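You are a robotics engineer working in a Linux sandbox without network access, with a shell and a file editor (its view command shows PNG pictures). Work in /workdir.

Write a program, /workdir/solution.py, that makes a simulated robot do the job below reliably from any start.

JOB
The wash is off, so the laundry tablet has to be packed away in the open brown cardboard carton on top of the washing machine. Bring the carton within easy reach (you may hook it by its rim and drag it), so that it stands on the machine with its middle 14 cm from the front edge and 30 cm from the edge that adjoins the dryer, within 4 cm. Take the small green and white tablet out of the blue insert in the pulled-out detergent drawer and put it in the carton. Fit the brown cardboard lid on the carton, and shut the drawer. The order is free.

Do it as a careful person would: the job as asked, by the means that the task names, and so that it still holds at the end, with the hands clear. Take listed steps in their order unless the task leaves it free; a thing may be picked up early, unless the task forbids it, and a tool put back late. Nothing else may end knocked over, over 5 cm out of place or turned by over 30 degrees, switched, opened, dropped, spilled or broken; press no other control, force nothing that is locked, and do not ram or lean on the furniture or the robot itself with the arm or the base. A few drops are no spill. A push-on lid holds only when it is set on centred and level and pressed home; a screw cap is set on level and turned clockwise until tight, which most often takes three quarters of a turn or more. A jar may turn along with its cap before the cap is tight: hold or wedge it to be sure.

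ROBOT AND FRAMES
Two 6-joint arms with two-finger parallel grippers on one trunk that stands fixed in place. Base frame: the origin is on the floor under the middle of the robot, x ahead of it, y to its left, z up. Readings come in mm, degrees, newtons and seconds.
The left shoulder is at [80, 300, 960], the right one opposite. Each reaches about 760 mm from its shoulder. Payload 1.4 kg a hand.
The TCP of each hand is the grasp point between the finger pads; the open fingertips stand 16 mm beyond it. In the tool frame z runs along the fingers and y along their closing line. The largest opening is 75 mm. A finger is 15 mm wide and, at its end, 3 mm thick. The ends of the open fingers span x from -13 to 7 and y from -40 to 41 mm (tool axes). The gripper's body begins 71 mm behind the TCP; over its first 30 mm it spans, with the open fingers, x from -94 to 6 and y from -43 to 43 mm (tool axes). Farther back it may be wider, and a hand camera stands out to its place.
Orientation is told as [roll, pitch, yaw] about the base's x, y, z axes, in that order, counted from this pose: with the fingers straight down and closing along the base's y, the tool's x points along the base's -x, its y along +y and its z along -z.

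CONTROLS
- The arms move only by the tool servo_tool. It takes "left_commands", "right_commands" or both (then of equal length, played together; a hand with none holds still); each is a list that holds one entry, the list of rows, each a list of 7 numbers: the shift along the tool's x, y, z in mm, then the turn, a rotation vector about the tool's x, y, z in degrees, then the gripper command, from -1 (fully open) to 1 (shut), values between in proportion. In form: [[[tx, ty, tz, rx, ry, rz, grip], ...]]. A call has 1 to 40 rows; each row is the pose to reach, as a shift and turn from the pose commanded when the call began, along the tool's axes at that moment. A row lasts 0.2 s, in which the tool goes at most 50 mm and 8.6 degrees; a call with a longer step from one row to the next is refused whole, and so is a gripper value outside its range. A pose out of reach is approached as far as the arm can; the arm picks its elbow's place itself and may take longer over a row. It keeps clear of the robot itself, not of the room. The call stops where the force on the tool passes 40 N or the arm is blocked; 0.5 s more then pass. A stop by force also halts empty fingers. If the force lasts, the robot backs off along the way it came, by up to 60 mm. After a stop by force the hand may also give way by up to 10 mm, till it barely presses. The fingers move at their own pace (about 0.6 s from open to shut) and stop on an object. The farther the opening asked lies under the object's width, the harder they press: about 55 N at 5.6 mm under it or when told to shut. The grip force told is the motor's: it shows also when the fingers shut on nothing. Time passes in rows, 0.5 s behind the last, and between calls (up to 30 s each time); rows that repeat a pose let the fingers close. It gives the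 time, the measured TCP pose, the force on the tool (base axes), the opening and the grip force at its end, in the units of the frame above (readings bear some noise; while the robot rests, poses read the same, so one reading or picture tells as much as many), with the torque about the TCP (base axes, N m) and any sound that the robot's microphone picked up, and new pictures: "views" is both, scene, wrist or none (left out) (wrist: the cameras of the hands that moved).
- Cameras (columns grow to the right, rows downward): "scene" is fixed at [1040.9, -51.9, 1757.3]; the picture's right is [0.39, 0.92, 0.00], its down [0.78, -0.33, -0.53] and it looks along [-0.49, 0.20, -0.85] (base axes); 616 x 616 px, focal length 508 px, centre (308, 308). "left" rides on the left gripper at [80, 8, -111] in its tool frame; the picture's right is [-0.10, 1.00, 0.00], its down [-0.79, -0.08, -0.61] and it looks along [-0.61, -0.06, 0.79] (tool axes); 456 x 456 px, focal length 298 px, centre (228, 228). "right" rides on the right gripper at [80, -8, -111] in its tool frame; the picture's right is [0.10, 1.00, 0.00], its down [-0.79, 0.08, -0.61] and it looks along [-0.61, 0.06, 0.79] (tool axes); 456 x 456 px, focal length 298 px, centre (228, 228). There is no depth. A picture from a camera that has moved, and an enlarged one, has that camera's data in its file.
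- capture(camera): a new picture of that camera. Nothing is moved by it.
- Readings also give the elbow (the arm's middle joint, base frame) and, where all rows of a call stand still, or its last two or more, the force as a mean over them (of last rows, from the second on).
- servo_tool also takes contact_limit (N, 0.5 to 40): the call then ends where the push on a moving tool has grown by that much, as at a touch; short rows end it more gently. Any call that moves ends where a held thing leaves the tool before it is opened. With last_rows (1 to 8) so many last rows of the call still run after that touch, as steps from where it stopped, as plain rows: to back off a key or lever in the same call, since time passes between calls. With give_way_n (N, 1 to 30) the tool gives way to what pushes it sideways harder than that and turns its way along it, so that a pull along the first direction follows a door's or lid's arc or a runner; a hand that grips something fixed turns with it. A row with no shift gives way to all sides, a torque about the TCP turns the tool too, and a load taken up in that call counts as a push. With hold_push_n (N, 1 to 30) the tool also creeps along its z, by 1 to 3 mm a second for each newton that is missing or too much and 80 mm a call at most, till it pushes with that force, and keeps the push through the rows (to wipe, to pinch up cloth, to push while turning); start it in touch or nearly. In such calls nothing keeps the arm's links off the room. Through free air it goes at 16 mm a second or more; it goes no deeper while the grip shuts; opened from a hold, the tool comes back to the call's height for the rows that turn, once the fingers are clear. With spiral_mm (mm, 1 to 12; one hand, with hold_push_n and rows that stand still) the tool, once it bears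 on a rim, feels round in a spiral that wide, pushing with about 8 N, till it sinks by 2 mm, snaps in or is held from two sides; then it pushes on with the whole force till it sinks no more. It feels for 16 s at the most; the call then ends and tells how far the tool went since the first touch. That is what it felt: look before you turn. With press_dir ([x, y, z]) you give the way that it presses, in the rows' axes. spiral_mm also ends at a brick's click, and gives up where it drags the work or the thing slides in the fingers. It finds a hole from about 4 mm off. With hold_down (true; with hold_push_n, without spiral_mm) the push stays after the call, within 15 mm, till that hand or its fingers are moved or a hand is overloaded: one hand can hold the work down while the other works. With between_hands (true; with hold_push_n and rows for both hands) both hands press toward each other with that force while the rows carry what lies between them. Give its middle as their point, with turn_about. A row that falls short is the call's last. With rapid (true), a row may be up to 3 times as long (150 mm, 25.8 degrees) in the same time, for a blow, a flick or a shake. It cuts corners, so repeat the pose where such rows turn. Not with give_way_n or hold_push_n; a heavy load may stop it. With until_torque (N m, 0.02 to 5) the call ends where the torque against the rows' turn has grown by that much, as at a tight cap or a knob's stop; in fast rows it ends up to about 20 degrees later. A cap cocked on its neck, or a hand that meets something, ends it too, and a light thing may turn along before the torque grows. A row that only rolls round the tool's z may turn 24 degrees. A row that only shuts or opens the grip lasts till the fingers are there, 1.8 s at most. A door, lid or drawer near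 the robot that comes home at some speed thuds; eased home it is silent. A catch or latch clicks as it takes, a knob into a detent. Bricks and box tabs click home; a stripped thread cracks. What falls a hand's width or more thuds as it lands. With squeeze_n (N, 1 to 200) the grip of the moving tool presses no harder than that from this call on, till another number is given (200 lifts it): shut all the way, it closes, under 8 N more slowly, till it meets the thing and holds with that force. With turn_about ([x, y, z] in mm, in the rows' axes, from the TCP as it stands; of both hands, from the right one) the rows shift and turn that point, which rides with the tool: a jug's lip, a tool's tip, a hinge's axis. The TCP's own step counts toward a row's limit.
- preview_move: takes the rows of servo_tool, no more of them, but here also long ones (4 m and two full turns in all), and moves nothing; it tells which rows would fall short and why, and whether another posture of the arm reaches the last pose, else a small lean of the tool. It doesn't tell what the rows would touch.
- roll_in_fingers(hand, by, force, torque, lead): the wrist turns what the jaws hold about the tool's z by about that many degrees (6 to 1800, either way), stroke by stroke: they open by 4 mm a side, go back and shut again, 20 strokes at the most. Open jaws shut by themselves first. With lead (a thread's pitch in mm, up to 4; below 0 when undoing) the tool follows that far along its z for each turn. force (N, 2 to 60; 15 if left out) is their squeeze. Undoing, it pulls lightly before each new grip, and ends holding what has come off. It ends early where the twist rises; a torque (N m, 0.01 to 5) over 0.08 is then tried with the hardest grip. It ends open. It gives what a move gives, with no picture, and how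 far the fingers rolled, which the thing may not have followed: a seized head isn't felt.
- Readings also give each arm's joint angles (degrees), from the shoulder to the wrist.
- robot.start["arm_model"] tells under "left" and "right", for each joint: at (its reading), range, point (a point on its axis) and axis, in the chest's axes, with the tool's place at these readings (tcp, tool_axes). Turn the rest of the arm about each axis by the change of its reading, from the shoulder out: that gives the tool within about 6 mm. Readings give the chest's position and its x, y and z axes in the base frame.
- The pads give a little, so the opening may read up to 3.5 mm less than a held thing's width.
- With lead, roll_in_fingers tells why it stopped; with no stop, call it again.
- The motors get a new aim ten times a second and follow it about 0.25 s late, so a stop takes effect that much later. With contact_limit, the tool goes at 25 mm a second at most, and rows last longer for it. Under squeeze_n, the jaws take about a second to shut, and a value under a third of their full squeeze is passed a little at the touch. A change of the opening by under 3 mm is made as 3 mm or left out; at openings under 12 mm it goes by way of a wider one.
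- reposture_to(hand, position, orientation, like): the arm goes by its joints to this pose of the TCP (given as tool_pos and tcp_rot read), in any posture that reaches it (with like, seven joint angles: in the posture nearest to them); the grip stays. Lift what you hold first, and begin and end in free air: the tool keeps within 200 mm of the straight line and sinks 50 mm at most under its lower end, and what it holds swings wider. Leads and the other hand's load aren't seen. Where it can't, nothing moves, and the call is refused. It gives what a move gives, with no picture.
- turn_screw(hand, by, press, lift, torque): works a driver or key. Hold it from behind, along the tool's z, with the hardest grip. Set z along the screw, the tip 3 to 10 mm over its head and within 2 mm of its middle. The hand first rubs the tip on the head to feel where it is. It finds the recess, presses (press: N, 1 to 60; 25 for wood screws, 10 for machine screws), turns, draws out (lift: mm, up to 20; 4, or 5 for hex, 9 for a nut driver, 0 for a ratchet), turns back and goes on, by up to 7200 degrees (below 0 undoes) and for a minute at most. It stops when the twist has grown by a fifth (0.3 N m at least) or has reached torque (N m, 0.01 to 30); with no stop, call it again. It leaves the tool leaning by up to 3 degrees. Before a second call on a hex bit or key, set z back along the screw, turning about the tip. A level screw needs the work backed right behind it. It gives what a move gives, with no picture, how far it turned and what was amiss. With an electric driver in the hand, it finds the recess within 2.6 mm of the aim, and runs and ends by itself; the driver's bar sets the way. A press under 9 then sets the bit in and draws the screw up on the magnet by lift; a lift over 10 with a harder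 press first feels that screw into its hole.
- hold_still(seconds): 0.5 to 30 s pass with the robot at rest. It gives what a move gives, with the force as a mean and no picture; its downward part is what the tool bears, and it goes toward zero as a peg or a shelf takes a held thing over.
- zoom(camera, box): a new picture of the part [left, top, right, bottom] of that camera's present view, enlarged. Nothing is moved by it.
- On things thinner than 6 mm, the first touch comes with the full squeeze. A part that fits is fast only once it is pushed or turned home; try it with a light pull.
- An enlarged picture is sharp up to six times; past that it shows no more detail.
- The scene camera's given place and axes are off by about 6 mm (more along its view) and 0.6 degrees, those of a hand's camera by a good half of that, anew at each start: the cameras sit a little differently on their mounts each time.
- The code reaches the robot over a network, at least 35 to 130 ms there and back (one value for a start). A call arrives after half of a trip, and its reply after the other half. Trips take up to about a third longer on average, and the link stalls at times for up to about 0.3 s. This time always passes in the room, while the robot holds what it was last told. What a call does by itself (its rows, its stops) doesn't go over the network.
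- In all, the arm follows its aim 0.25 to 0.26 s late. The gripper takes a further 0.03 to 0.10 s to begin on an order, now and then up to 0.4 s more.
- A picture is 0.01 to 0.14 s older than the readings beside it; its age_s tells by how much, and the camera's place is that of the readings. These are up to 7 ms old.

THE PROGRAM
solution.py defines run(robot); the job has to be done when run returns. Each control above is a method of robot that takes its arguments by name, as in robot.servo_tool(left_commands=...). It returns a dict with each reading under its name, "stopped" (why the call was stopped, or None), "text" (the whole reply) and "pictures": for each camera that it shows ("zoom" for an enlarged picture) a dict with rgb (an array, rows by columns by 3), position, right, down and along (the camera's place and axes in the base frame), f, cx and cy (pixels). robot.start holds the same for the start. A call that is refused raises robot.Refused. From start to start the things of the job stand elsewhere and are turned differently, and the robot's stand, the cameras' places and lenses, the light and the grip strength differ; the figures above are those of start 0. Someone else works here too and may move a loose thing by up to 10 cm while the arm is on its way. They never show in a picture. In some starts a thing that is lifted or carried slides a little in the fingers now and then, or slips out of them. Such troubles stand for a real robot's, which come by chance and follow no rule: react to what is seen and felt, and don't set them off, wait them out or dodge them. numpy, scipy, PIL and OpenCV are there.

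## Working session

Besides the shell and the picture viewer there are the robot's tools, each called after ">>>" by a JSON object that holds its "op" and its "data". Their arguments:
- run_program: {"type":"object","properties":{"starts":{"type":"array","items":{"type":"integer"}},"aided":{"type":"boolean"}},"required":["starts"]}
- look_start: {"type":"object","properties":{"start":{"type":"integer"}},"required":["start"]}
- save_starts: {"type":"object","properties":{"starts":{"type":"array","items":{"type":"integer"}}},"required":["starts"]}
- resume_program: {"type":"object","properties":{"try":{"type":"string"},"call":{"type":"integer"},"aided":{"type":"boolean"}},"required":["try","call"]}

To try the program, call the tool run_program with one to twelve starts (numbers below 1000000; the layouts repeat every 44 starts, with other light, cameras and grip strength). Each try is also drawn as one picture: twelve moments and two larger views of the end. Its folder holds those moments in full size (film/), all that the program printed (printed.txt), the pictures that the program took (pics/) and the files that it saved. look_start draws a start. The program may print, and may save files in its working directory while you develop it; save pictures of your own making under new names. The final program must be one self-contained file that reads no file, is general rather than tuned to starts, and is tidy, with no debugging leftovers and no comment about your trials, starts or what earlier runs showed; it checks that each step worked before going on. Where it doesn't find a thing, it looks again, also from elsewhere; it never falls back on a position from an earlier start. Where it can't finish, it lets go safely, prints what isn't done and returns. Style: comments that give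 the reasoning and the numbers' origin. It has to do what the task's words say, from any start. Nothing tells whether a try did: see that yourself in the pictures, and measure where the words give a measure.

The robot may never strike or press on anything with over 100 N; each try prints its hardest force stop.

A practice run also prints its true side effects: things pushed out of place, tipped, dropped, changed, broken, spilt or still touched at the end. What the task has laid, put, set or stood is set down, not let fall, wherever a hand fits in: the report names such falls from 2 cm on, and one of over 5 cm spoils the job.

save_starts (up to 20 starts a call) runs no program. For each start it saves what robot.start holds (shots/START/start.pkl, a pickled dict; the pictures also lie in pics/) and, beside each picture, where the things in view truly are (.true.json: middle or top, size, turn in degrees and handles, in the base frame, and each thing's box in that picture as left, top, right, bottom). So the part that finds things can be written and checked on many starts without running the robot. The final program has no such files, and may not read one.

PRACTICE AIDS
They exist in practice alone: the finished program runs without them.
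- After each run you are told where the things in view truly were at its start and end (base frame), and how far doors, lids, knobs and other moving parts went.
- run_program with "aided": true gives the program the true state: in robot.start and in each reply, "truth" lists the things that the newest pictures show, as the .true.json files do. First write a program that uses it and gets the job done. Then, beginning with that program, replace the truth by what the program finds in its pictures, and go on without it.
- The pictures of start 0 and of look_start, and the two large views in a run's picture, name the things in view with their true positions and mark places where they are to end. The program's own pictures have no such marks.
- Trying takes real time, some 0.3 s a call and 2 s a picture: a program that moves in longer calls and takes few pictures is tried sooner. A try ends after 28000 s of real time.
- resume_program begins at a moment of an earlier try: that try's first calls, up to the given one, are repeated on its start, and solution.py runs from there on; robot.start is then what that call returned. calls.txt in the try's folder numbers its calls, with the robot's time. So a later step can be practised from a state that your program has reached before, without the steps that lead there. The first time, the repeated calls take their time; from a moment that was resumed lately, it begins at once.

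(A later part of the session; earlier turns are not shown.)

```bash
cd /workdir && cat src/50_scene.py
```

```text
# ---------------------------------------------------------------- what stands where

FLAT_SPREAD = (8, 8, 1.5, 0.3, 0.3, 4)      # how far off a thing on the machine's top may be
FREE_SPREAD = (9, 9, 9, 4, 4, 4)            # and one in the hand or on the carton
SURE = 0.75                                 # share of the edges in sight that a true fit has


def levelled(pose, size):
    return standing(*pose[:2, 3], TOP + size[2] / 2, yaw_of(pose))


def displacement(a, b):
    """How far a box's corner has gone at the most between two poses."""
    return norm(placed(a, corners(LID)) - placed(b, corners(LID))).max()


class Scene:
    """Finds the things and keeps their poses in the base frame."""

    def __init__(self, link, arms):
        self.link, self.arms = link, arms
        self.camera_error, self.white, self.overview = np.zeros(6), None, None
        self.machine = self.carton = self.lid = self.soap = self.tablet = None
        self.drawer_out, self.packed = DRAWER_TRAVEL, False

    # -- pictures

    def view(self, picture):
        view = View(picture, self.camera_error, self.white)
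        for arm in self.arms.values():
            view.hide_balls(*arm.balls())
        return view

    def wide_view(self):
        self.picture = self.link.call("capture", camera="scene")["pictures"]["scene"]
        self.overview = self.view(self.picture)
        return self.overview

    def close_view(self, point, radius):
        """An enlarged picture of what lies within a radius of a point."""
        whole = self.overview
        size = whole.cover.shape[0]
        side = int(np.clip(2 * radius * whole.focal / whole.depth(point), size / 6, size))
        left, top = (int(np.clip(c - side / 2, 0, size - side)) for c in whole.pixels(point))
        reply = self.link.call("zoom", camera="scene", box=[left, top, left + side, top + side])
        return self.view(reply["pictures"]["zoom"])

    def hand_view(self, arm):
        return View(self.link.call("capture", camera=arm.hand)["pictures"][arm.hand])

    def hidden(self, centres, radii, points):
        """The share of the points that balls (..., n, 3) hide from the scene camera."""
        rays = points - self.overview.eye
        lengths = norm(rays)
        centres = centres - self.overview.eye
        along = centres @ np.swapaxes(rays / lengths[..., None], -1, -2)
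        covers = (norm(centres)[..., None] ** 2 - along ** 2 < (radii[:, None] + 6) ** 2)
        return (covers & (along < lengths[..., None, :])).any(-2).mean(-1)

    # -- finding

    def find_box(self, view, size, others=()):
        """A box that stands on the machine beside the others, or None."""
        for strict in (1.0, 0.6, 0.35):
            fits = [fit_box(view, pose, size, FLAT_SPREAD, others)
                    for pose in search_box(view, self.machine, size, others, strict)]
            fits = [fit for fit in fits if all(footprint_gap(fit[0], size, *box) > -12 for box in others)]
            pose, support, _ = max(fits, key=lambda fit: fit[1] * fit[2] ** 0.3, default=(None, 0, 0))
            if support >= SURE:
                return pose
        return None

    def locate(self):
        """Finds the machine and trues the camera; tells whether that worked."""
        self.camera_error = np.zeros(6)
        view = self.wide_view()
        machine = find_machine(view)
        if machine is None:
            return False
        self.machine = machine
        x, y = combinations(np.linspace(LEFT + 20, RIGHT - 20, 30), np.linspace(FRONT + 40, BACK - 20, 30))
        spots = view.pixels(placed(machine, np.stack([x, y, 0 * x + TOP], -1)))
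        colours = np.stack([sample(np.float32(self.picture["rgb"][..., i]), spots) for i in range(3)], -1)
        self.white = np.median(colours[sample(view.bright, spots) > 0.8], 0)
        view, boxes = self.view(self.picture), []
        for size in (CARTON, LID):
            pose = self.find_box(view, size, boxes)
            if pose is not None:
                spot = view.on_level(view.pixels(pose[:3, 3]), TOP + size[2] / 2)
                boxes.append((standing(*spot, yaw_of(pose)), size))
        self.camera_error, self.machine = calibrate(view, machine, boxes)
        self.overview = self.view(self.picture)
        return True

    def sight_things(self, view):
        """Finds carton, lid and soap anywhere on the machine; what isn't found is None."""
        self.carton = self.find_box(view, CARTON)
        self.lid = self.find_box(view, LID, [] if self.carton is None else [(self.carton, CARTON)])
        self.soap = None
        for patch in blobs(cv2.GaussianBlur(view.lime, (0, 0), 1.5) > 0.09):
            spots = view.on_level(patch, TOP + 0.7 * SOAP[2])
            (x, y), (length, width), yaw = cv2.minAreaRect(np.float32(spots[:, :2]))
            if 1200 < length * width < 12000 and self.inset(np.array([x, y, TOP])) > -100:
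                self.soap = standing(x, y, TOP + SOAP[2] / 2, yaw), np.array([length, width, SOAP[2]])
                break

    def survey(self):
        """Finds the things in the whole picture and measures them in enlarged ones."""
        known = self.carton, self.lid
        self.sight_things(self.wide_view())
        if not (self.measure_apart() or self.measure_covered(known[0])):
            self.carton, self.lid = known
            raise Unseen("the carton and the lid aren't both to be seen")

    def measure_apart(self):
        """Measures carton and lid where each stands on the machine; tells whether they do."""
        if self.carton is None or self.lid is None:
            return False
        carton = self.measure(self.carton, CARTON, FLAT_SPREAD, [(self.lid, LID)])
        lid = self.measure(self.lid, LID, FLAT_SPREAD, [(self.carton, CARTON)])
        if lid is None:                     # it may have tipped over an edge
            lid = self.measure(self.lid, LID, FREE_SPREAD, [(self.carton, CARTON)])
        if carton is None or lid is None:
            return False
        self.carton, self.lid = levelled(carton, CARTON), levelled(lid, LID)
        return True

    def measure_covered(self, expected):
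        """Measures a lid on the carton, seated or askew, and the carton by what shows below it."""
        guesses = search_box(self.overview, self.machine, CARTON, strict=0.6)[:2]
        if not guesses:
            return False
        view = self.close_view(guesses[0][:3, 3] + [0, 0, 20], 195)
        guesses += [] if expected is None else [expected]
        lid = self.fit_on_top(view, guesses)
        if lid is None:
            return False
        guesses.append(levelled(lid, CARTON))
        carton, support, _ = max((fit_box(view, guess, CARTON, FLAT_SPREAD, [(lid, LID)]) for guess in guesses),
                                 key=lambda fit: fit[1])
        self.carton, self.lid = levelled(carton, CARTON), lid
        return support >= SURE - 0.15

    def fit_on_top(self, view, cartons):
        """The lid's pose, tried from all the ways it may lie on a carton that stands about there."""
        starts = [askew(x, y) for x, y in itertools.product((0, -17, 17), repeat=2)] + [shift(z=SKIRT) @ SEAT]
        lid, support, _ = max((fit_box(view, carton @ start, LID, FREE_SPREAD, behind=[(carton, CARTON)])
                               for carton in cartons for start in starts), key=lambda fit: fit[1])
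        # An open carton has nearly the outline of a shut one, but a dark inside.
        x, y = combinations(*(np.linspace(-0.42, 0.42, 12) * side for side in LID[:2]))
        spots = placed(lid, np.stack([x, y, 0 * x + LID[2] / 2], -1))
        face = sample(view.bright, view.pixels(spots[view.shows(spots)]))
        even = len(face) and np.percentile(face, 10) > 0.7 * np.percentile(face, 90)
        return lid if support >= SURE - 0.1 and even else None

    @property
    def covered(self):
        return self.lid is not None and self.lid[2, 3] > RIM - 2 * LID[2]

    def low_sides(self):
        """The carton's sides toward which the lid slopes; a skirt on the rim makes 7 degrees or more."""
        normal = (inverse(self.carton) @ self.lid)[:3, 2]
        return [np.sign(normal[i]) * np.eye(3)[i] for i in (0, 1) if abs(normal[i]) > np.sin(np.radians(3.3))]

    @property
    def seated(self):
        return self.covered and not self.low_sides() and self.lid[2, 3] < (self.carton @ SEAT)[2, 3] + SKIRT / 2

    def measure(self, guess, size, spread, others=(), behind=()):
        """A box's pose from an enlarged picture: None if it isn't there, the guess if it is hidden."""
        pose, support, share = fit_box(self.close_view(guess[:3, 3], 165), guess, size, spread, others, behind)
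        if share < 0.15:
            return guess
        return pose if support >= SURE - 0.05 else None

    def carton_stands_still(self, others=None):
        """Someone else works here, so a thing is looked at again just before it is touched."""
        now = self.measure(self.carton, CARTON, FLAT_SPREAD, others or [(self.lid, LID)])
        return now is not None and displacement(now, self.carton) < 12

    def lid_now(self, spread):
        if self.covered:
            return self.measure(self.lid, LID, spread, behind=[(self.carton, CARTON)])
        return self.measure(self.lid, LID, spread, [(self.carton, CARTON)])

    def lid_stands_still(self):
        now = self.lid_now(FLAT_SPREAD)
        return now is not None and displacement(now, self.lid) < 12

    def follow_lid(self, step):
        """Measures the lid after it has slid by about that step; tells whether it was found."""
        self.lid = moved(step) @ self.lid
        if self.covered:
            self.carton = moved(step) @ self.carton
        now = self.lid_now((12, 12, 1.5, 0.3, 0.3, 7))
        if now is not None:
            self.lid = standing(*now[:2, 3], self.lid[2, 3], yaw_of(now))
        return now is not None

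    def sight_tablet(self, view):
        """The tablet's pose by its green top, on whichever surface the line of sight meets."""
        green = cv2.GaussianBlur(view.green / (view.bright + 0.15), (0, 0), 1.5)
        surfaces = ((TOP + LID[2], self.on_lid), (TOP, self.on_top), (INSERT_FLOOR, self.in_drawer))
        for patch in blobs(green > 0.17):
            for floor, holds in surfaces:
                spots = view.on_level(patch, floor + TABLET[2] - 2)
                (x, y), sides, yaw = cv2.minAreaRect(np.float32(spots[:, :2]))
                if holds(np.array([x, y, floor])) and 10 < min(sides) and 25 < max(sides) < 70:
                    return standing(x, y, floor + TABLET[2] / 2, yaw + 90 * (sides[1] > sides[0]))
        return None

    def find_tablet(self):
        """Looks all over the machine, then closely; a tablet out of sight stays where it was seen."""
        seen = self.sight_tablet(self.overview)
        if seen is not None or not self.packed:
            closer = self.sight_tablet(self.close_view(self.insert if seen is None else seen[:3, 3], 100))
            seen = seen if closer is None else closer
        self.note_tablet(seen)

    def note_tablet(self, seen):
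        if seen is not None:
            self.tablet = seen
            self.packed = (np.abs((inverse(self.carton) @ seen)[:3, 3]) < CARTON / 2).all()

    # -- places

    @property
    def insert(self):
        return self.machine[:3, 3] + [0, 0, INSERT_FLOOR]

    def local(self, points):
        return placed(inverse(self.machine), np.reshape(points, (-1, 3))).reshape(np.shape(points))

    def inset(self, points):
        """How far points lie within the machine's flat top, seen from above."""
        x, y = np.moveaxis(self.local(points)[..., :2], -1, 0)
        return np.min([x - LEFT, RIGHT - x, y - SHOULDER, BACK - y], 0)

    def on_top(self, point):
        return self.inset(point) > 0

    def on_lid(self, point):
        return self.lid is not None and distance_to([(self.lid, LID)], point[None])[0] < 3

    def in_drawer(self, point):
        x, y, _ = self.local(point)
        return abs(x) < PANEL_HALF and PANEL_FACE < y < FRONT

    def footing(self, poses, size, load=(0.0, 0.0)):
        """How far an upright box may be out of place before a load on it tips it off the top.

        The load must lie within the part of the outline that the top bears.  That part shrinks at
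        a stroke when a side slips over an edge, so it is tried on smaller tops too.
        """
        run = np.linspace(-0.5, 0.5, 25)
        ring = np.array([p for t in run for p in ((t, -0.5, 0), (t, 0.5, 0), (-0.5, t, 0), (0.5, t, 0))]) * size
        ways = np.radians(np.arange(0, 360, 7.5))
        reach = np.float32((ring[:, :2] - load) @ np.array([np.cos(ways), np.sin(ways)]))
        inset = self.inset(placed(poses, ring))[..., None]
        return np.min([less + np.maximum(np.where(inset > less, reach, -100).max(-2).min(-1), 0)
                       for less in (0, 8, 16, 24)], 0)

    def way(self, start, end, size, other):
        """Poses that take a box over the top past another and the soap, straight or in a bow."""
        run = np.linspace(0, 1, 11)
        step = end[:3, 3] - start[:3, 3]
        aside = np.cross([0, 0, 1], step) / max(norm(step), 1)
        yaws = yaw_of(start) + run * wrapped(yaw_of(end) - yaw_of(start))
        for bow in (0, 35, -35, 70, -70, 120, -120):
            spots = start[:3, 3] + np.outer(run, step) + np.outer(4 * bow * run * (1 - run), aside)
            poses = standing(*spots.T, yaws)
            margins = [WALL - 10 - self.local(placed(poses, corners(size)))[..., 1].max(-1)]
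            margins += [footprint_gap(poses, size, *box) - spare
                        for box, spare in ((other, 10), (self.soap, 18)) if box is not None]
            if all((margin >= min(0, margin[0] - 2)).all() for margin in margins):
                footing = self.footing(poses, size)
                if footing.min() >= min(30, footing[0] - 2, footing[-1] - 2):
                    return poses
        return None

    def off_goal(self, poses):
        return norm(self.local(poses[..., :3, 3])[..., :2] - GOAL)

    def drawer_blocks(self, out):
        """The drawer's panel first, then its handle, tray and insert."""
        frame = self.machine @ shift(y=DRAWER_TRAVEL - out)
        parts = [block((-PANEL_HALF, PANEL_FACE, 740), (PANEL_HALF, PANEL_FACE + 13, PANEL_TOP), frame),
                 block((-43, PANEL_FACE - 32, 768), (43, PANEL_FACE, 782), frame)]
        if out > 10:
            insert = frame @ shift(z=INSERT_RIM - 25)
            parts += [block((-80, PANEL_FACE, 720), (80, FRONT, INSERT_FLOOR - 2), frame),
                      *hollow(insert, np.array([2 * INSERT_HALF, 2 * INSERT_HALF, 50]), 3)[:4]]
        return parts

    def blocks(self, arm, carton=True, lid=True, drawer=True):
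        """All that an arm has to keep clear of."""
        other = next(a for a in self.arms.values() if a is not arm)
        centres, radii = other.balls()
        base = arm_base(arm.hand)
        found = [block((LEFT, FRONT, 0), (RIGHT, BACK, TOP), self.machine),
                 block((RIGHT, FRONT - 25, 0), (RIGHT + 620, BACK, TOP), self.machine),     # dryer
                 block((100, FRONT - 30, 0), (RIGHT, FRONT, 803), self.machine),            # dial, keys, door
                 block((-2000, WALL, 0), (2000, WALL + 500, 2500), self.machine),
                 block(*BEAM), block((-75, -30, 850), (-15, 30, 2000)),
                 block(base - [35, 35, 100], base + [35, 35, 20]),
                 block((centres - radii[:, None]).min(0), (centres + radii[:, None]).max(0))]
        if self.soap is not None:
            found.append(self.soap)
        if drawer:
            found += self.drawer_blocks(self.drawer_out)
        if carton and self.carton is not None:
            found += hollow(self.carton, CARTON, CARD)
        if lid and self.lid is not None:
            found.append((self.lid, LID))
        return found
```

```bash
cd /workdir && cat src/60_plan.py
```

```text
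# ---------------------------------------------------------------- planning

# A plan for one hand: its cost, the arm, and the tool's poses in their order.
Plan = namedtuple("Plan", "cost arm poses")
NO_PLAN = Plan(np.inf, None, None)

WALL_GAP = 50.0                             # opening round the carton's wall: 24 mm a side
LID_GAP = 62.0                              # and round the lid's edge: 18 mm a side
LID_BITE = 19.0                             # how far the fingertips reach in under and over the lid
OVERHANG, SIDE_OVERHANG = 26.0, 18.0        # of the lid as it is laid on: the finger stays outside
NUDGE_GAP = 16.0                            # two tips, one over the other, can't both miss a skirt
NEAR_GOAL = 22.0                            # leaves 18 of the 40 mm for the errors of measuring


def cheapest(arm, paths, cost):
    if not cost.size:
        return NO_PLAN
    best = np.unravel_index(np.argmin(cost), cost.shape)
    return Plan(cost[best], arm, paths[best])


def best_of(plans):
    return min(plans, key=lambda plan: plan.cost, default=NO_PLAN)


def backed(tools, back, up):
    return shift(z=up) @ tools @ shift(z=-back)


def tip_at(spots, axes, inset=0.0):
    """Tool poses that put the point inset mm behind the fingertips on the spots."""
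    return moved(spots) @ axes @ shift(z=inset - TIP)


def wall_grasps():
    """Pinches of the carton's walls in its frame, the TCP 13 mm under the rim, and their costs."""
    side, along, slant, roll = combinations((0, 90, 180, 270), np.linspace(-1, 1, 9), np.arange(21, 160, 6), (0, 180))
    length, width = (np.where(side % 180, CARTON[1 - i], CARTON[i]) / 2 for i in (0, 1))
    grasps = (turn("z", side) @ shift(along * (length - 24), width - CARD / 2, CARTON[2] / 2 - 13)
              @ pointing(0, slant, roll))
    room = hand_room(grasps, hollow(np.eye(4), CARTON, CARD), WALL_GAP)
    cost = tight(room - 6, 12) + 2 * along ** 2 + np.abs(slant - 90) / 25
    return grasps[np.isfinite(cost)], cost[np.isfinite(cost)]


def lid_grasps():
    """Pinches of the lid's edge in its frame: the grasps, the way out through that edge, and costs."""
    edge, along, slant, roll = combinations((0, 90, 180, 270), (-1, -0.7, -0.35, 0, 0.35, 0.7, 1),
                                            np.arange(-45, 46, 15), (-90, 90))
    depth, length = (np.where(edge % 180, LID[1 - i], LID[i]) / 2 for i in (0, 1))
    frame = turn("z", edge)
    grasps = frame @ shift(depth, along * (length - 14)) @ pointing(180 + slant, 0, roll) @ shift(z=LID_BITE - TIP)
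    out = frame[:, :3, 0].round()
    room = hand_room(shift(z=-12) @ perch(out, 0) @ grasps, hollow(np.eye(4), CARTON, CARD), WIDEST)
    cost = (tight(room - 3, 4) + tight(hand_room(grasps, [(np.eye(4), LID)], LID[2], FINGERS) - 12, 10)
            + (slant / 20) ** 2 + 4 * along ** 2)
    good = np.isfinite(cost)
    return grasps[good], out[good], cost[good]


def perch(out, side):
    """The lid as it is let go, in the carton's frame: level on the rim, overhanging those two ways."""
    return SEAT @ moved(OVERHANG * out + SIDE_OVERHANG * side + [0, 0, SKIRT])


class Planner:
    """Searches hand poses and places for the things.  It moves nothing."""

    def __init__(self, scene, arms):
        self.scene, self.arms = scene, list(arms.values())
        self.wall_grasps, self.lid_grasps = wall_grasps(), lid_grasps()

    def on_machine(self, x, y, height, yaw):
        """Upright poses at places in the machine's frame; the yaw counts in the base frame."""
        x, y = np.broadcast_arrays(x, y)
        return standing(*placed(self.scene.machine, np.stack([x, y, 0 * x + height], -1)).T, yaw)

    def rest(self, arm):
        """Folded poses clear of the work, those first that hide the least of it from the camera."""
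        scene = self.scene
        swing, shoulder, elbow = combinations(np.arange(-100, 101, 20.0), (-50, -30, -10), (105, 130))
        joints = np.stack([swing, shoulder, elbow, 0 * swing + 70, 0 * swing, 0 * swing], -1)
        x, y, z = combinations(np.linspace(LEFT - 40, RIGHT - 40, 9), np.linspace(-40, BACK - 20, 9), (TOP - 40, RIM))
        work = placed(scene.machine, np.stack([x, y, z], -1))
        centres, radii = arm_balls(arm.hand, joints, WIDEST)
        apart = (norm(centres[:, :, None] - work) - radii[:, None]).min((1, 2))
        cost = (200 * scene.hidden(centres, radii, work) + np.abs(swing) / 25 + tight(apart, 200)
                + tight(arm.clearance(joints, scene.blocks(arm), WIDEST) - 25, 30))
        return arm_frames(arm.hand, joints[np.argsort(cost)[:np.isfinite(cost).sum()]])[3]

    # -- sliding and dragging

    def slide(self, way):
        """A shut fingertip on the lid, which is to go a way: its poses from pressing to lifting."""
        scene = self.scene
        x, y = combinations(np.linspace(-1, 1, 5) * (LID[0] / 2 - 22), np.linspace(-1, 1, 5) * (LID[1] / 2 - 20))
        borne = np.array([scene.footing(way[[0, len(way) // 2, -1]], LID, load).min() for load in zip(x, y)])
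        spot, aside, dip, roll = combinations(np.flatnonzero(borne > 15), (-25, 0, 25), (78, 65, 52, 40, 31, 24), (0, 90, -90))
        spots = np.swapaxes(placed(way, np.stack([x, y, 0 * x + LID[2] / 2], -1)[spot]), 0, 1)
        cost = (np.hypot(x, y)[spot] / 12 + tight(borne[spot] - 15, 25) + ((78 - dip) / 14) ** 2
                + np.abs(aside) / 25 + np.abs(roll) / 45)
        plans = []
        for arm in self.arms:
            axes = pointing(bearing(arm.hand, spots[:, len(way) // 2]) + aside, dip, roll)
            touch = tip_at(spots, axes[:, None])
            paths = np.concatenate([shift(z=30) @ touch[:, :1], touch, shift(z=30) @ touch[:, -1:]], 1)
            above = hand_room(touch[:, 0], [(way[0], LID)], 0, FINGER_ENDS)
            blocks = scene.blocks(arm, lid=False, carton=not scene.covered)
            plans.append(cheapest(arm, paths, cost + tight(above - 4, 10)
                                  + arm.rate(paths[:, ::2], blocks, 0, 12, skip=FINGER_ENDS)))
        return best_of(plans)

    def drag(self, way):
        """A pinch of the carton's wall that takes it a way: its poses from above it to above it."""
        grasps, cost = self.wall_grasps
        held = way @ grasps[:, None]
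        paths = np.concatenate([backed(held[:, :1], 55, 12), held, backed(held[:, -1:], 55, 12)], 1)
        return best_of(cheapest(arm, paths, cost + arm.rate(paths[:, ::2], self.scene.blocks(arm, carton=False),
                                                            WALL_GAP, 12)) for arm in self.arms)

    # -- the tablet

    def peek(self, point):
        """A pose from which a hand's camera looks down on a point, as steeply as the arm allows."""
        plans = []
        for arm in self.arms:
            back, aside, height, dip, roll = combinations(np.arange(0, 201, 40), (-60, 0, 60), (170, 230, 290),
                                                          np.arange(30, 121, 15), (0, 60, -60, 100, -100))
            frame = moved(point) @ turn("z", bearing(arm.hand, point))
            tools = frame @ shift(-back, aside, height) @ pointing(0, dip, roll) @ moved(-HAND_CAMERA[:3, 3])
            sight = placed(inverse(tools @ HAND_CAMERA), [point])[:, 0]
            off_axis = np.degrees(np.arccos(sight[:, 2] / norm(sight)))
            # The fingers fill the lower part of the picture.
            cost = 40 * np.hypot(back, aside) / height + tight(27 - off_axis, 12) + height / 100 + 20 * (sight[:, 1] > 0)
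            tools, cost = tools[np.isfinite(cost), None], cost[np.isfinite(cost)]
            plans.append(cheapest(arm, tools, cost + arm.rate(tools, self.scene.blocks(arm), WIDEST, 25)))
        return best_of(plans)

    def pick_tablet(self, arm):
        """Above the tablet and round it, the tips 2 mm over the floor; with the width taken and the play."""
        scene = self.scene
        way, skew, dip, lean = combinations((0, 90, 180, 270), (-24, -12, 0, 12, 24), np.arange(40, 115, 6), (-12, 0, 12))
        grasps = scene.tablet @ pointing(way + skew, dip) @ turn("x", lean) @ shift(z=7 - TIP)
        paths = np.stack([backed(grasps, 30, 35), backed(grasps, 12, 14), grasps], 1)
        cost = (skew / 12) ** 2 + (lean / 6) ** 2 + ((dip - 90) / 20) ** 2
        floor = scene.tablet[2, 3] - TABLET[2] / 2
        # The floor that the tablet lies on is meant to be neared, so the blocks end below it.
        blocks = [(pose @ shift(z=-12) if abs(pose[2, 3] + size[2] / 2 - floor) < 4 else pose, size)
                  for pose, size in scene.blocks(arm)]
        options = []
        for across, play in itertools.product((0, 1), (26, 20, 15)):
            chosen = way % 180 == 90 * (1 - across)
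            rating = arm.rate(paths[chosen], blocks, TABLET[across] + play, 2) + (26 - play) ** 2 / 20
            options.append((cheapest(arm, paths[chosen], cost[chosen] + rating), TABLET[across], play))
        return min(options, key=lambda option: option[0].cost)

    def put_tablet(self, arm, carton, gap, margin=0.0):
        """From above the rim down to the carton's floor."""
        x, y, aside, dip, roll, flatter = combinations(
            np.linspace(-56, 56, 5), (-24, 0, 24), (-25, 0, 25), (52, 58, 65, 74, 84), (0, 45, -45, 90, -90), (0, 1))
        spots = placed(carton, np.stack([x, y, 0 * x + CARD + 18 - CARTON[2] / 2], -1))
        heading = bearing(arm.hand, spots) + aside
        up = np.array([1, 0.65, 0.35, 0])[:, None]
        paths = np.swapaxes(moved(spots) @ turn("z", heading) @ shift(-35 * flatter * up, 0, 114 * up)
                            @ pointing(0, dip - 14 * flatter * up, roll) @ shift(z=7 - TIP), 0, 1)
        cost = arm.rate(paths, [], gap, 0, margin) + np.hypot(x, y) / 30 + np.abs(roll) / 45 + flatter
        able = np.isfinite(cost)
        paths, cost = paths[able], cost[able]
        cost += tight(hand_room(paths, hollow(carton, CARTON, CARD)[:4], gap).min(-1) - 8 - margin, 15)
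        paths, cost = paths[np.argsort(cost)[:40]], np.sort(cost)[:40]
        blocks = self.scene.blocks(arm, carton=False)
        return cheapest(arm, paths, cost + arm.rate(paths, blocks, gap, 10, skip=FINGER_ENDS))

    def packing_way(self, pickers):
        """A way for the carton to a place near its goal where the tablet can be set down in it."""
        scene = self.scene
        x, y, twist = combinations(GOAL[0] + np.arange(-224, 161, 32), GOAL[1] + np.arange(-64, 241, 32),
                                   (0, -30, 30, -60, 60))
        places = self.on_machine(x, y, TOP + CARTON[2] / 2, yaw_of(scene.carton) + twist)
        reach = np.min([norm(places[:, :2, 3] - arm_base(arm.hand)[:2]) for arm, _ in pickers], 0)
        cost = (np.minimum(scene.off_goal(places), 60) / 6 + scene.off_goal(places) / 60 + np.abs(twist) / 15
                + norm(places[:, :2, 3] - scene.carton[:2, 3]) / 60 + tight(640 - reach, 90)
                + tight(scene.footing(places, CARTON) - 40, 20)
                + tight(footprint_gap(places, CARTON, scene.lid, LID) - 15, 15))
        for i in np.argsort(cost)[:min(80, np.isfinite(cost).sum())]:
            way = scene.way(scene.carton, places[i], CARTON, (scene.lid, LID))
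            if (way is not None and any(self.put_tablet(arm, places[i], gap, 4).cost < 25 for arm, gap in pickers)
                    and np.isfinite(self.drag(way[:6]).cost)):
                return way
        return None

    def clearing_way(self):
        """A way for the lid to the machine's front left, where it leaves the carton room."""
        scene = self.scene
        x, y = combinations(np.arange(-60, 41, 20.0), np.arange(170, 300, 20.0))
        places = self.on_machine(x, y, TOP + LID[2] / 2, yaw_of(scene.lid))
        cost = x / 4 + y / 8 + tight(scene.footing(places, LID) - 35, 20)
        for i in np.argsort(cost)[:np.isfinite(cost).sum()]:
            if norm(places[i, :2, 3] - scene.lid[:2, 3]) < 30:
                break
            way = scene.way(scene.lid, places[i], LID, (scene.carton, CARTON))
            if way is not None and np.isfinite(self.slide(way[:6]).cost):
                return way
        return None

    # -- the drawer

    def push_drawer(self):
        """A shut fingertip on the panel, beside or over the handle: before it, on it, and home."""
        scene = self.scene
        spot, aside, dip, roll = combinations(range(3), np.arange(-70, 71, 10), np.arange(0, 71, 10), np.arange(-90, 91, 30))
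        x, z = np.array([(-64, 790), (0, 801), (64, 790)])[spot].T
        axes = pointing(90 + aside, dip, roll)
        home = scene.machine @ tip_at(np.stack([x, 0 * x + PANEL_FACE + DRAWER_TRAVEL, z], -1), axes)
        back = np.array([scene.drawer_out + 30, scene.drawer_out, scene.drawer_out / 2, 0])
        paths = moved(-back[:, None] * scene.machine[:3, 1]) @ home[:, None]
        # A push across the fingers bends the soft wrist, so they should point along the runners.
        cost = 40 * (1 - axes[:, 1, 2]) + np.abs(x) / 40 + np.abs(roll) / 90
        cost += tight(hand_room(home, scene.drawer_blocks(0)[1:], 0) - 3, 8)
        cost += tight(hand_room(home, scene.blocks(self.arms[0], drawer=False)[:1], 0, FINGER_ENDS) - 6, 15)
        paths, cost = paths[np.isfinite(cost)], cost[np.isfinite(cost)]
        return best_of(cheapest(arm, paths, cost + arm.rate(paths, scene.blocks(arm, drawer=False), 0, 6, skip=FINGER_ENDS))
                       for arm in self.arms)

    # -- the lid

    def lid_picks(self, arm, lids, margin):
        """For each place of the lid and each grasp: the poses before it, on it and lifted, and a cost."""
        grasps, _, cost = self.lid_grasps
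        dips = np.array([3.0, 12.0])
        tools = shift(z=3) @ lids[:, None, None] @ grasps[:, None] @ turn("x", np.outer(grasps[:, 2, 1], dips))
        paths = np.stack([tools @ shift(z=-45), tools, shift(z=45) @ tools], -3)
        rating = np.full(tools.shape[:3], np.inf)
        over = self.scene.inset((tools @ shift(z=TIP))[..., :3, 3]) < -8
        rating[over] = arm.rate(paths[over], self.scene.blocks(arm, lid=False, carton=False), LID_GAP, 3 + margin, margin)
        rating += dips / 4
        best = np.argmin(rating, -1)
        return np.take_along_axis(paths, best[..., None, None, None, None], 2)[:, :, 0], rating.min(-1) + cost

    def nudge(self, carton, lid, out):
        """Fingertips that push the lid's skirt on one side in: before it, on it, and well home."""
        along, aside, dip, roll = combinations((-0.5, -0.25, 0, 0.25, 0.5), np.arange(-75, 76, 15),
                                               (4, 12, 22, 34, 48), (-90, 90))
        across = np.cross([0, 0, 1], out)
        spots = placed(lid, (out + along[:, None] * across) * LID / 2)
        inward = -carton[:3, :3] @ out
        touch = tip_at(spots, pointing(np.degrees(np.arctan2(inward[1], inward[0])) + aside, dip, roll))
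        gap = max((carton[:3, 3] - lid[:3, 3]) @ inward, 0)
        paths = moved(np.outer((-32, 0, gap + 10), inward)) @ touch[:, None]
        # The skirt hangs lowest toward a low corner, and bears on the wall there.
        lowest = 1.5 * across @ (inverse(carton) @ lid)[:3, 2]
        cost = (25 * (along - lowest) ** 2 + (aside / 25) ** 2 + (dip / 18) ** 2
                + tight(hand_room(touch, [(lid, LID), (carton, CARTON)], NUDGE_GAP, FINGER_ENDS) - 6, 10))
        paths, cost = paths[np.isfinite(cost)], cost[np.isfinite(cost)]
        return best_of(cheapest(arm, paths, cost + arm.rate(paths, self.scene.blocks(arm, carton=False, lid=False),
                                                            NUDGE_GAP, 14)) for arm in self.arms)

    def lay_lid(self, arm, grasp, carton):
        """Where the lid, taken by that grasp, is let go so that both low skirts can be reached; or None."""
        grasps, outs, _ = self.lid_grasps
        out, best, least = outs[grasp], None, np.inf
        for frame, sign in itertools.product((carton, carton @ turn("z", 180)), (-1, 1)):
            side = sign * np.cross([0, 0, 1], out)
            lid = frame @ perch(out, side)
            cost = arm.rate(shift(z=np.array([[50, -12]])) @ lid @ grasps[grasp],
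                            self.scene.blocks(arm, carton=False, lid=False), WIDEST, 10)[0]
            resting = frame @ askew(*(OVERHANG * out + SIDE_OVERHANG * side)[:2])
            for way in (side, out):
                cost += self.nudge(frame, resting, way).cost if cost < least else 0
            if cost < least:
                best, least = lid, cost
        return best

    def lid_plans(self):
        """Where lid and carton should stand for one grasp to take the lid up and put it on.

        Yields the pick and the two places, the cheapest first; a place is None where the thing
        can stay.  Places yet to be reached get wider margins, since they are reached only roughly.
        """
        scene = self.scene
        grasps, outs, _ = self.lid_grasps
        x, y = np.hstack([combinations(np.arange(-50, 151, 20.0), np.arange(124, 185, 10.0)),
                          combinations(np.arange(-77, -20, 10.0), np.arange(190, 460, 30.0))])
        lids = self.on_machine(x, y, TOP + LID[2] / 2, yaw_of(scene.lid))
        lids = np.concatenate([[scene.lid], lids[scene.footing(lids, LID) >= 23]])
        lid_cost = 20 + norm(lids[:, :2, 3] - scene.lid[:2, 3]) / 60 + tight(scene.footing(lids, LID) - 21, 20)
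        lid_cost[0] = tight(scene.footing(scene.lid, LID) - 4, 1)
        ring = [(0, 0)] + [(r * np.cos(a), r * np.sin(a)) for r in (15, 70) for a in np.radians(np.arange(0, 360, 60))]
        spot, twist = combinations(range(len(ring)), np.arange(-90, 90, 15.0))
        cartons = self.on_machine(*(GOAL + np.array(ring)[spot]).T, TOP + CARTON[2] / 2, yaw_of(scene.carton) + twist)
        cartons = np.concatenate([[scene.carton], cartons])
        off = scene.off_goal(cartons)
        carton_cost = (np.append(0, 20 + np.abs(twist) / 8) + off / 4 + 45 * (off > NEAR_GOAL)
                       + tight(scene.footing(cartons, CARTON) - 40, 10))
        apart = footprint_gap(lids[:, None], LID, cartons, CARTON) - 12
        apart[0, 0] += 8
        base = lid_cost[:, None] + carton_cost + tight(apart, 10)

        options = []
        for arm in self.arms:
            picks, pick_cost = (np.concatenate(parts) for parts in
                                zip(self.lid_picks(arm, lids[:1], 0), self.lid_picks(arm, lids[1:], 4)))
            useful = np.argsort(pick_cost.min(0))[:min(70, np.isfinite(pick_cost).any(0).sum())]
            if not len(useful):
                continue
            ends = shift(z=np.array([50, -12])) @ (perch(outs[useful], 0) @ grasps[useful])[:, None]
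            paths = cartons[:, None, None, None] @ turn("z", np.array([0, 180]))[:, None] @ ends[:, None]
            slack = np.append(0, np.full(len(cartons) - 1, 6))[:, None, None]
            fit_cost = arm.rate(paths, [], 0, 0, slack).min(-1)
            total = pick_cost[:, None, useful] + fit_cost
            for i, j in np.argwhere(np.isfinite(base + total.min(-1))):
                g = useful[np.argmin(total[i, j])]
                options.append((Plan(base[i, j] + total[i, j].min(), arm, picks[i, g]), g, i, j))
        for pick, g, i, j in sorted(options, key=lambda option: option[0].cost):
            yield pick, g, lids[i] if i else None, cartons[j] if j else None
```

```bash
cd /workdir && cat src/70_job.py
```

```text
# ---------------------------------------------------------------- the job

CARD_SQUEEZE, LID_SQUEEZE, TABLET_SQUEEZE = 15.0, 22.0, 20.0    # N; gentle, yet well over the weights
# How far a fingertip is commanded into the lid; the soft arm presses with about 0.7 N for each mm.
SLIDE_DEPTH, HOME_DEPTH = 12.0, 16.0
DRAWER_PUSH = 34.0                          # N; a catch takes 25 at the most, the joints' friction 8
MOST_STEPS, MOST_SETBACKS = 36, 12          # the job needs about 8 steps when all goes well


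def within_reach(plan, what):
    if not np.isfinite(plan.cost):
        raise Setback(f"neither hand can reach {what}")
    return plan


class Job:
    """Looks, picks the step that is due, does it, and looks again, till nothing is left."""

    def __init__(self, robot):
        self.link = Link(robot)
        self.arms = {hand: Arm(self.link, hand) for hand in HANDS}
        self.scene = Scene(self.link, self.arms)
        self.planner = Planner(self.scene, self.arms)
        self.rests, self.stance = {}, 0
        self.ready = self.pressed = False

    # -- deciding

    def next_step(self):
        """The step that is due, with its arguments; None when the job is done."""
        scene = self.scene
        if not scene.packed:
            return (self.seek_tablet,) if scene.tablet is None else self.packing_step()
        if scene.drawer_out:
            return self.shut_drawer, within_reach(self.planner.push_drawer(), "the drawer")
        return self.closing_step() if scene.covered else self.covering_step()

    def as_far_as_can(self, action, way, plan_for):
        """A step for the whole way, else for its first part; the rest follows with a new grip."""
        for end in () if way is None else (len(way), 8, 6, 4):
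            plan = plan_for(way[:end])
            if np.isfinite(plan.cost):
                return action, plan, way[:end]
        return None

    def carton_step(self, way):
        return self.as_far_as_can(self.drag_carton, way, self.planner.drag)

    def lid_step(self, way):
        return self.as_far_as_can(self.slide_lid, way, self.planner.slide)

    def packing_step(self):
        scene, planner = self.scene, self.planner
        picks = [pick for pick in map(planner.pick_tablet, self.arms.values()) if np.isfinite(pick[0].cost)]
        # A lid far out is fetched first, since the carton at its goal may bar the way to it.
        if min(norm(scene.lid[:2, 3] - arm_base(hand)[:2]) for hand in HANDS) > 620:
            step = self.lid_step(planner.clearing_way())
            if step:
                return step
        costs = [plan.cost + planner.put_tablet(plan.arm, scene.carton, width + 16).cost for plan, width, _ in picks]
        if min(costs, default=np.inf) < np.inf:
            return (self.pack_tablet, *picks[np.argmin(costs)])
        step = picks and self.carton_step(planner.packing_way([(plan.arm, width + 16) for plan, width, _ in picks]))
        step = step or self.lid_step(planner.clearing_way())
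        if not step:
            raise Setback("no way is found to bring tablet and carton together")
        return step

    def covering_step(self):
        scene = self.scene

        def carton_way(to, lid):
            return scene.way(scene.carton, to, CARTON, (lid, LID))

        def lid_way(to, carton):
            return scene.way(scene.lid, to, LID, (carton, CARTON))

        for pick, grasp, lid, carton in itertools.islice(self.planner.lid_plans(), 150):
            # Where both have to move, one goes first, past the other, which must then have a way too.
            step = None
            if lid is None and carton is None:
                step = self.put_lid_on, pick, grasp
            elif lid is not None and (carton is None or carton_way(carton, lid) is not None):
                step = self.lid_step(lid_way(lid, scene.carton))
            if not step and carton is not None and (lid is None or lid_way(lid, carton) is not None):
                step = self.carton_step(carton_way(carton, scene.lid))
            if step and self.planner.lay_lid(pick.arm, grasp, scene.carton if carton is None else carton) is not None:
                return step
        raise Setback("no way is found to put the lid on")

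    def closing_step(self):
        scene, planner = self.scene, self.planner
        seat = scene.carton @ SEAT
        if not scene.seated:
            offset = (inverse(scene.carton) @ scene.lid)[:3, 3]
            # Lying level on the rim, the lid has to go in from where it overhangs the most.
            sides = scene.low_sides() or [np.sign(offset) * np.eye(3)[np.argmax(np.abs(offset[:2]))]]
            plan, side = min(((planner.nudge(scene.carton, scene.lid, side), side) for side in sides),
                             key=lambda option: option[0].cost)
            return self.nudge_lid, within_reach(plan, "the lid's low side"), side
        if scene.off_goal(seat) > NEAR_GOAL:
            goal = planner.on_machine(*GOAL[:, None], seat[2, 3], yaw_of(seat))[0]
            step = self.lid_step(scene.way(seat, goal, LID, None))
            if step:
                return step
        if not self.pressed:
            return self.press_lid, within_reach(planner.slide(seat[None]), "the lid")
        return None

    # -- between the steps

    def stand_back(self):
        """Folds the arms away, out of the camera's sight; another stance gives it another view."""
        for arm in self.arms.values():
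            if arm.hand not in self.rests:
                self.rests[arm.hand] = self.planner.rest(arm)
            rest = self.rests[arm.hand][3 * self.stance % len(self.rests[arm.hand])]
            if norm(step_between(arm.aim, rest)) > 1:
                arm.travel(rest, self.scene.blocks(arm))

    def get_bearings(self):
        """The hands start low over the things; they rise by the shoulder alone before they swing."""
        scene = self.scene
        for arm in self.arms.values():
            joints = arm_joints(arm.hand, arm.aim)
            joints[1] = max(joints[1] - 14, -40)
            arm.glide(arm_frames(arm.hand, joints)[3], pace=25)
        if scene.locate():
            scene.sight_things(scene.overview)
            self.stand_back()
            self.ready = scene.locate()
        if not self.ready:
            raise Unseen("the machine with its open drawer isn't to be seen")

    @contextmanager
    def visit(self, arm, before, gap, leave):
        """Brings the hand before a thing and, whatever happens there, takes it away empty."""
        arm.grip(gap)
        arm.travel(before, self.scene.blocks(arm))
        try:
            yield
        finally:
            if arm.gap != gap:
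                arm.grip(gap)
            arm.glide(leave(arm.aim), pace=15)

    # -- the steps

    def seek_tablet(self):
        """Where the scene camera can't see the tablet, a hand's camera looks from above."""
        scene = self.scene
        hidden = scene.overview.on_level(scene.overview.pixels(scene.carton[:3, 3] + [0, 0, 70]), TOP)
        places = [scene.insert, scene.carton[:3, 3] - [0, 0, 30], hidden, scene.insert + 45 * scene.machine[:3, 1]]
        for place in places:
            plan = self.planner.peek(place)
            if np.isfinite(plan.cost):
                plan.arm.grip(WIDEST)
                plan.arm.travel(plan.poses[0], scene.blocks(plan.arm))
                scene.note_tablet(scene.sight_tablet(scene.hand_view(plan.arm)))
                if scene.tablet is not None:
                    return
        raise Unseen("the tablet isn't to be seen")

    def drag_carton(self, plan, way):
        arm, scene = plan.arm, self.scene
        before, on = plan.poses[:2]
        with self.visit(arm, before, WALL_GAP, lambda tool: backed(tool, 55, 14)):
            if not scene.carton_stands_still():
                raise Setback("the carton has been moved")
            arm.settle(before)
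            arm.reach(on)
            arm.grip(0, squeeze_n=CARD_SQUEEZE)
            held = way @ inverse(way[0]) @ arm.pose
            scene.carton = way[-1]
            arm.glide(*(arm.offset(pose) for pose in held), pace=14)
            arm.settle(held[-1], within=4)

    @contextmanager
    def pressing(self, plan, depth):
        """A fingertip bears on the lid, commanded so far into it; yields the commands for its way."""
        arm, scene = plan.arm, self.scene
        before, *touch, _ = plan.poses
        with self.visit(arm, before, 0, lambda tool: shift(z=depth + 34) @ tool):
            if not scene.lid_stands_still():
                raise Setback("the lid has been moved")
            arm.reach(shift(z=14) @ touch[0])
            commands = [shift(z=-depth) @ arm.offset(pose) for pose in touch]
            arm.glide(commands[0], pace=7)
            lead = arm.aim[:3, 3] - arm.pose[:3, 3]
            yield commands
            # The arm is still bent by the friction and would fling the lid on as the finger lifts.
            arm.glide(moved((arm.pose[:3, 3] + lead - arm.aim[:3, 3]) * [1, 1, 0]) @ arm.aim, pace=12)

    def slide_lid(self, plan, way):
        """Slides the lid, and the carton if it is on that.  It lags, so the camera sees it home."""
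        arm, scene = plan.arm, self.scene
        self.pressed = False
        with self.pressing(plan, SLIDE_DEPTH) as commands:
            for _ in range(4):
                start = arm.pose[:3, 3]
                arm.glide(*commands, pace=12)
                if not scene.follow_lid((arm.pose[:3, 3] - start) * [0.95, 0.95, 0]):
                    break
                miss = (way[-1, :3, 3] - scene.lid[:3, 3]) * [1, 1, 0]
                if not 5 < norm(miss) < 70:
                    break
                commands = [moved(miss) @ arm.aim]

    def nudge_lid(self, plan, side):
        """Pushes a low skirt in, by parts, till the camera sees that the one opposite has dropped."""
        arm, scene = plan.arm, self.scene
        before, on, _ = plan.poses
        inward = -scene.carton[:3, :3] @ side
        self.pressed = False
        with self.visit(arm, before, NUDGE_GAP, lambda tool: moved(-35 * inward) @ tool):
            arm.settle(before)
            arm.reach(on)
            for _ in range(5):
                lid = scene.fit_on_top(scene.close_view(scene.lid[:3, 3], 165), [scene.carton])
                if lid is None:
                    break
                scene.lid = lid
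                gap = (scene.carton[:3, 3] - lid[:3, 3]) @ inward
                print("nudge gap", gap.round(1), step_between(scene.carton, lid)[3:5].round(1), len(scene.low_sides()))
                if gap < 7 and not any(low @ side > 0 for low in scene.low_sides()):
                    break
                arm.glide(moved((max(gap, 0) + 8) * inward) @ arm.aim, pace=8)

    def press_lid(self, plan):
        with self.pressing(plan, HOME_DEPTH):
            self.pressed = True

    @contextmanager
    def carrying(self, arm, poses, width, squeeze):
        """Takes a thing by the poses (before, on, lifted); if its step fails, it goes back the same way."""
        before, on, lifted = poses
        gap = arm.gap
        arm.reach(on)
        mark = len(arm.trail) - 1
        try:
            arm.grip(0, squeeze_n=squeeze)
            if abs(arm.opening - width) > 7:
                raise Setback("the fingers missed")
            arm.glide(arm.offset(lifted))
            yield
        except Setback:
            if arm.gap == 0 and (arm.opening > 8 or len(arm.trail) < mark + 3):
                arm.glide(*arm.trail[mark:][::-1], pace=30)
                arm.grip(gap)
                arm.glide(arm.offset(before))
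            raise
        finally:
            arm.load = arm.load[:0]

    def pack_tablet(self, plan, width, play):
        arm, scene = plan.arm, self.scene
        expected, scene.tablet = scene.tablet, None
        arm.grip(width + play)
        arm.travel(plan.poses[0], scene.blocks(arm))
        arm.settle(plan.poses[0])
        # The hand's camera shares the hand's error, so it tells best where the fingers must go.
        seen = scene.sight_tablet(scene.hand_view(arm))
        if seen is None or norm(seen[:3, 3] - expected[:3, 3]) > 28:
            raise Setback("the tablet isn't where it was")
        fix = moved(seen[:3, 3] - expected[:3, 3])
        print("hand fix", fix[:2, 3].round(1), wrapped(yaw_of(seen) - yaw_of(expected), 180).round())
        above, near, on = fix @ plan.poses
        arm.reach(above, near)
        with self.carrying(arm, (above, on, above), width, TABLET_SQUEEZE):
            arm.load = np.array([[0, 0, TIP - 7, 20.0]])
            entry, *down = fix @ self.planner.put_tablet(arm, scene.carton, width + 16).poses
            arm.travel(entry, scene.blocks(arm), pace=28)
            if not scene.carton_stands_still():
                raise Setback("the carton has been moved")
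            arm.settle(entry)
            arm.reach(*down)
            scene.packed = arm.opening > 8
            arm.grip(width + 14)
            arm.glide(*(arm.offset(pose) for pose in [*down[-2::-1], entry]), pace=12)

    def shut_drawer(self, plan):
        """Pushes the drawer in, and on till its catch is heard or the push is firm."""
        arm, scene = plan.arm, self.scene
        before, *_, home = plan.poses
        inward = scene.machine[:3, 1]
        with self.visit(arm, before, 0, lambda tool: moved(-45 * inward) @ arm.offset(arm.pose)):
            arm.settle(before)
            at_home = arm.offset(home)
            arm.glide(at_home, pace=9)
            for _ in range(16):
                # The soft arm swerves under the push, so half of that is taken out at each step.
                swerve = step_between(arm.pose, home)
                swerve[:3] -= (swerve[:3] @ inward) * inward
                reply = arm.glide(moved(6 * inward) @ nudged(arm.aim, swerve / 2), pace=5)
                short = (home[:3, 3] - arm.pose[:3, 3]) @ inward
                if norm(arm.force) > DRAWER_PUSH or ("heard" in reply and short < 20):
                    break
            print("drawer", short.round(1), arm.force.round(1), reply.get("heard"))
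            arm.glide(at_home)
            scene.drawer_out = 0 if short < 20 else short

    def put_lid_on(self, pick, grasp):
        arm, scene = pick.arm, self.scene
        grasps, outs, _ = self.planner.lid_grasps
        carton = [(scene.carton, CARTON)]
        self.pressed = False
        arm.grip(LID_GAP)
        arm.travel(pick.poses[0], scene.blocks(arm))
        if not scene.lid_stands_still():
            raise Setback("the lid has been moved")
        arm.settle(pick.poses[0])
        with self.carrying(arm, pick.poses, LID[2], LID_SQUEEZE):
            lid = scene.measure(arm.pose @ inverse(grasps[grasp]), LID, (9, 9, 12, 6, 6, 5), carton)
            if lid is None:
                raise Setback("the lid isn't to be seen in the hand")
            held = inverse(arm.pose) @ lid
            print("held", step_between(inverse(grasps[grasp]), held).round(1))
            if not scene.carton_stands_still([(lid, LID)]):
                raise Setback("the carton has been moved")
            # The load is taken thicker than it is, since the arm sags on its way.
            x, y = combinations(np.linspace(-82, 82, 8), np.linspace(-52, 52, 6))
            arm.load = np.insert(placed(held, np.stack([x, y, 0 * x], -1)), 3, 27, 1)
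            goal = self.planner.lay_lid(arm, grasp, scene.carton)
            hover = shift(z=35) @ goal @ inverse(held)
            arm.travel(shift(z=20) @ hover, scene.blocks(arm, lid=False), pace=25)
            arm.reach(hover)
            # The arm's error changes with its posture, so the lid is measured again where it counts.
            lid = scene.measure(arm.pose @ held, LID, (9, 9, 9, 3, 3, 3), behind=carton)
            if lid is None:
                raise Setback("the lid isn't to be seen over the carton")
            print("held change", step_between(arm.pose @ held, lid).round(1))
            down = goal @ inverse(lid) @ arm.pose
            arm.reach(shift(z=18) @ down)
            arm.glide(arm.offset(shift(z=-3) @ down), pace=5)
            # The held edge sinks as the lid tips, so the open hand sinks too before it draws out.
            arm.grip(WIDEST)
            lowered = shift(z=-10) @ arm.aim
            arm.glide(lowered, moved(50 * goal[:3, :3] @ outs[grasp]) @ lowered, pace=8)
            scene.lid = goal

    # -- all of it

    def advance(self):
        """Looks and does one step; tells whether there was one left."""
        scene = self.scene
        if not self.ready:
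            self.get_bearings()
        self.stand_back()
        scene.survey()
        if not scene.covered:
            scene.find_tablet()
        step = self.next_step()
        if step is not None:
            action, *arguments = step
            action(*arguments)
        return step is not None

    def work(self):
        setbacks = 0
        for _ in range(MOST_STEPS):
            try:
                if not self.advance():
                    break
            except Setback as setback:
                print("Setback:", setback)
                setbacks += 1
                self.stance += isinstance(setback, Unseen)
                if setbacks == MOST_SETBACKS:
                    break
        else:
            self.stand_back()
        self.report()

    def report(self):
        scene = self.scene
        placed_well = scene.carton is not None and scene.off_goal(scene.carton) < GOAL_TOLERANCE
        parts = (("the tablet isn't in the carton", scene.packed), ("the drawer isn't shut", not scene.drawer_out),
                 ("the lid isn't home", self.pressed and scene.seated), ("the carton isn't in its place", placed_well))
        missing = [words for words, done in parts if not done]
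        print("Not done: " + "; ".join(missing) if missing else "Done.")


def run(robot):
    Job(robot).work()
```

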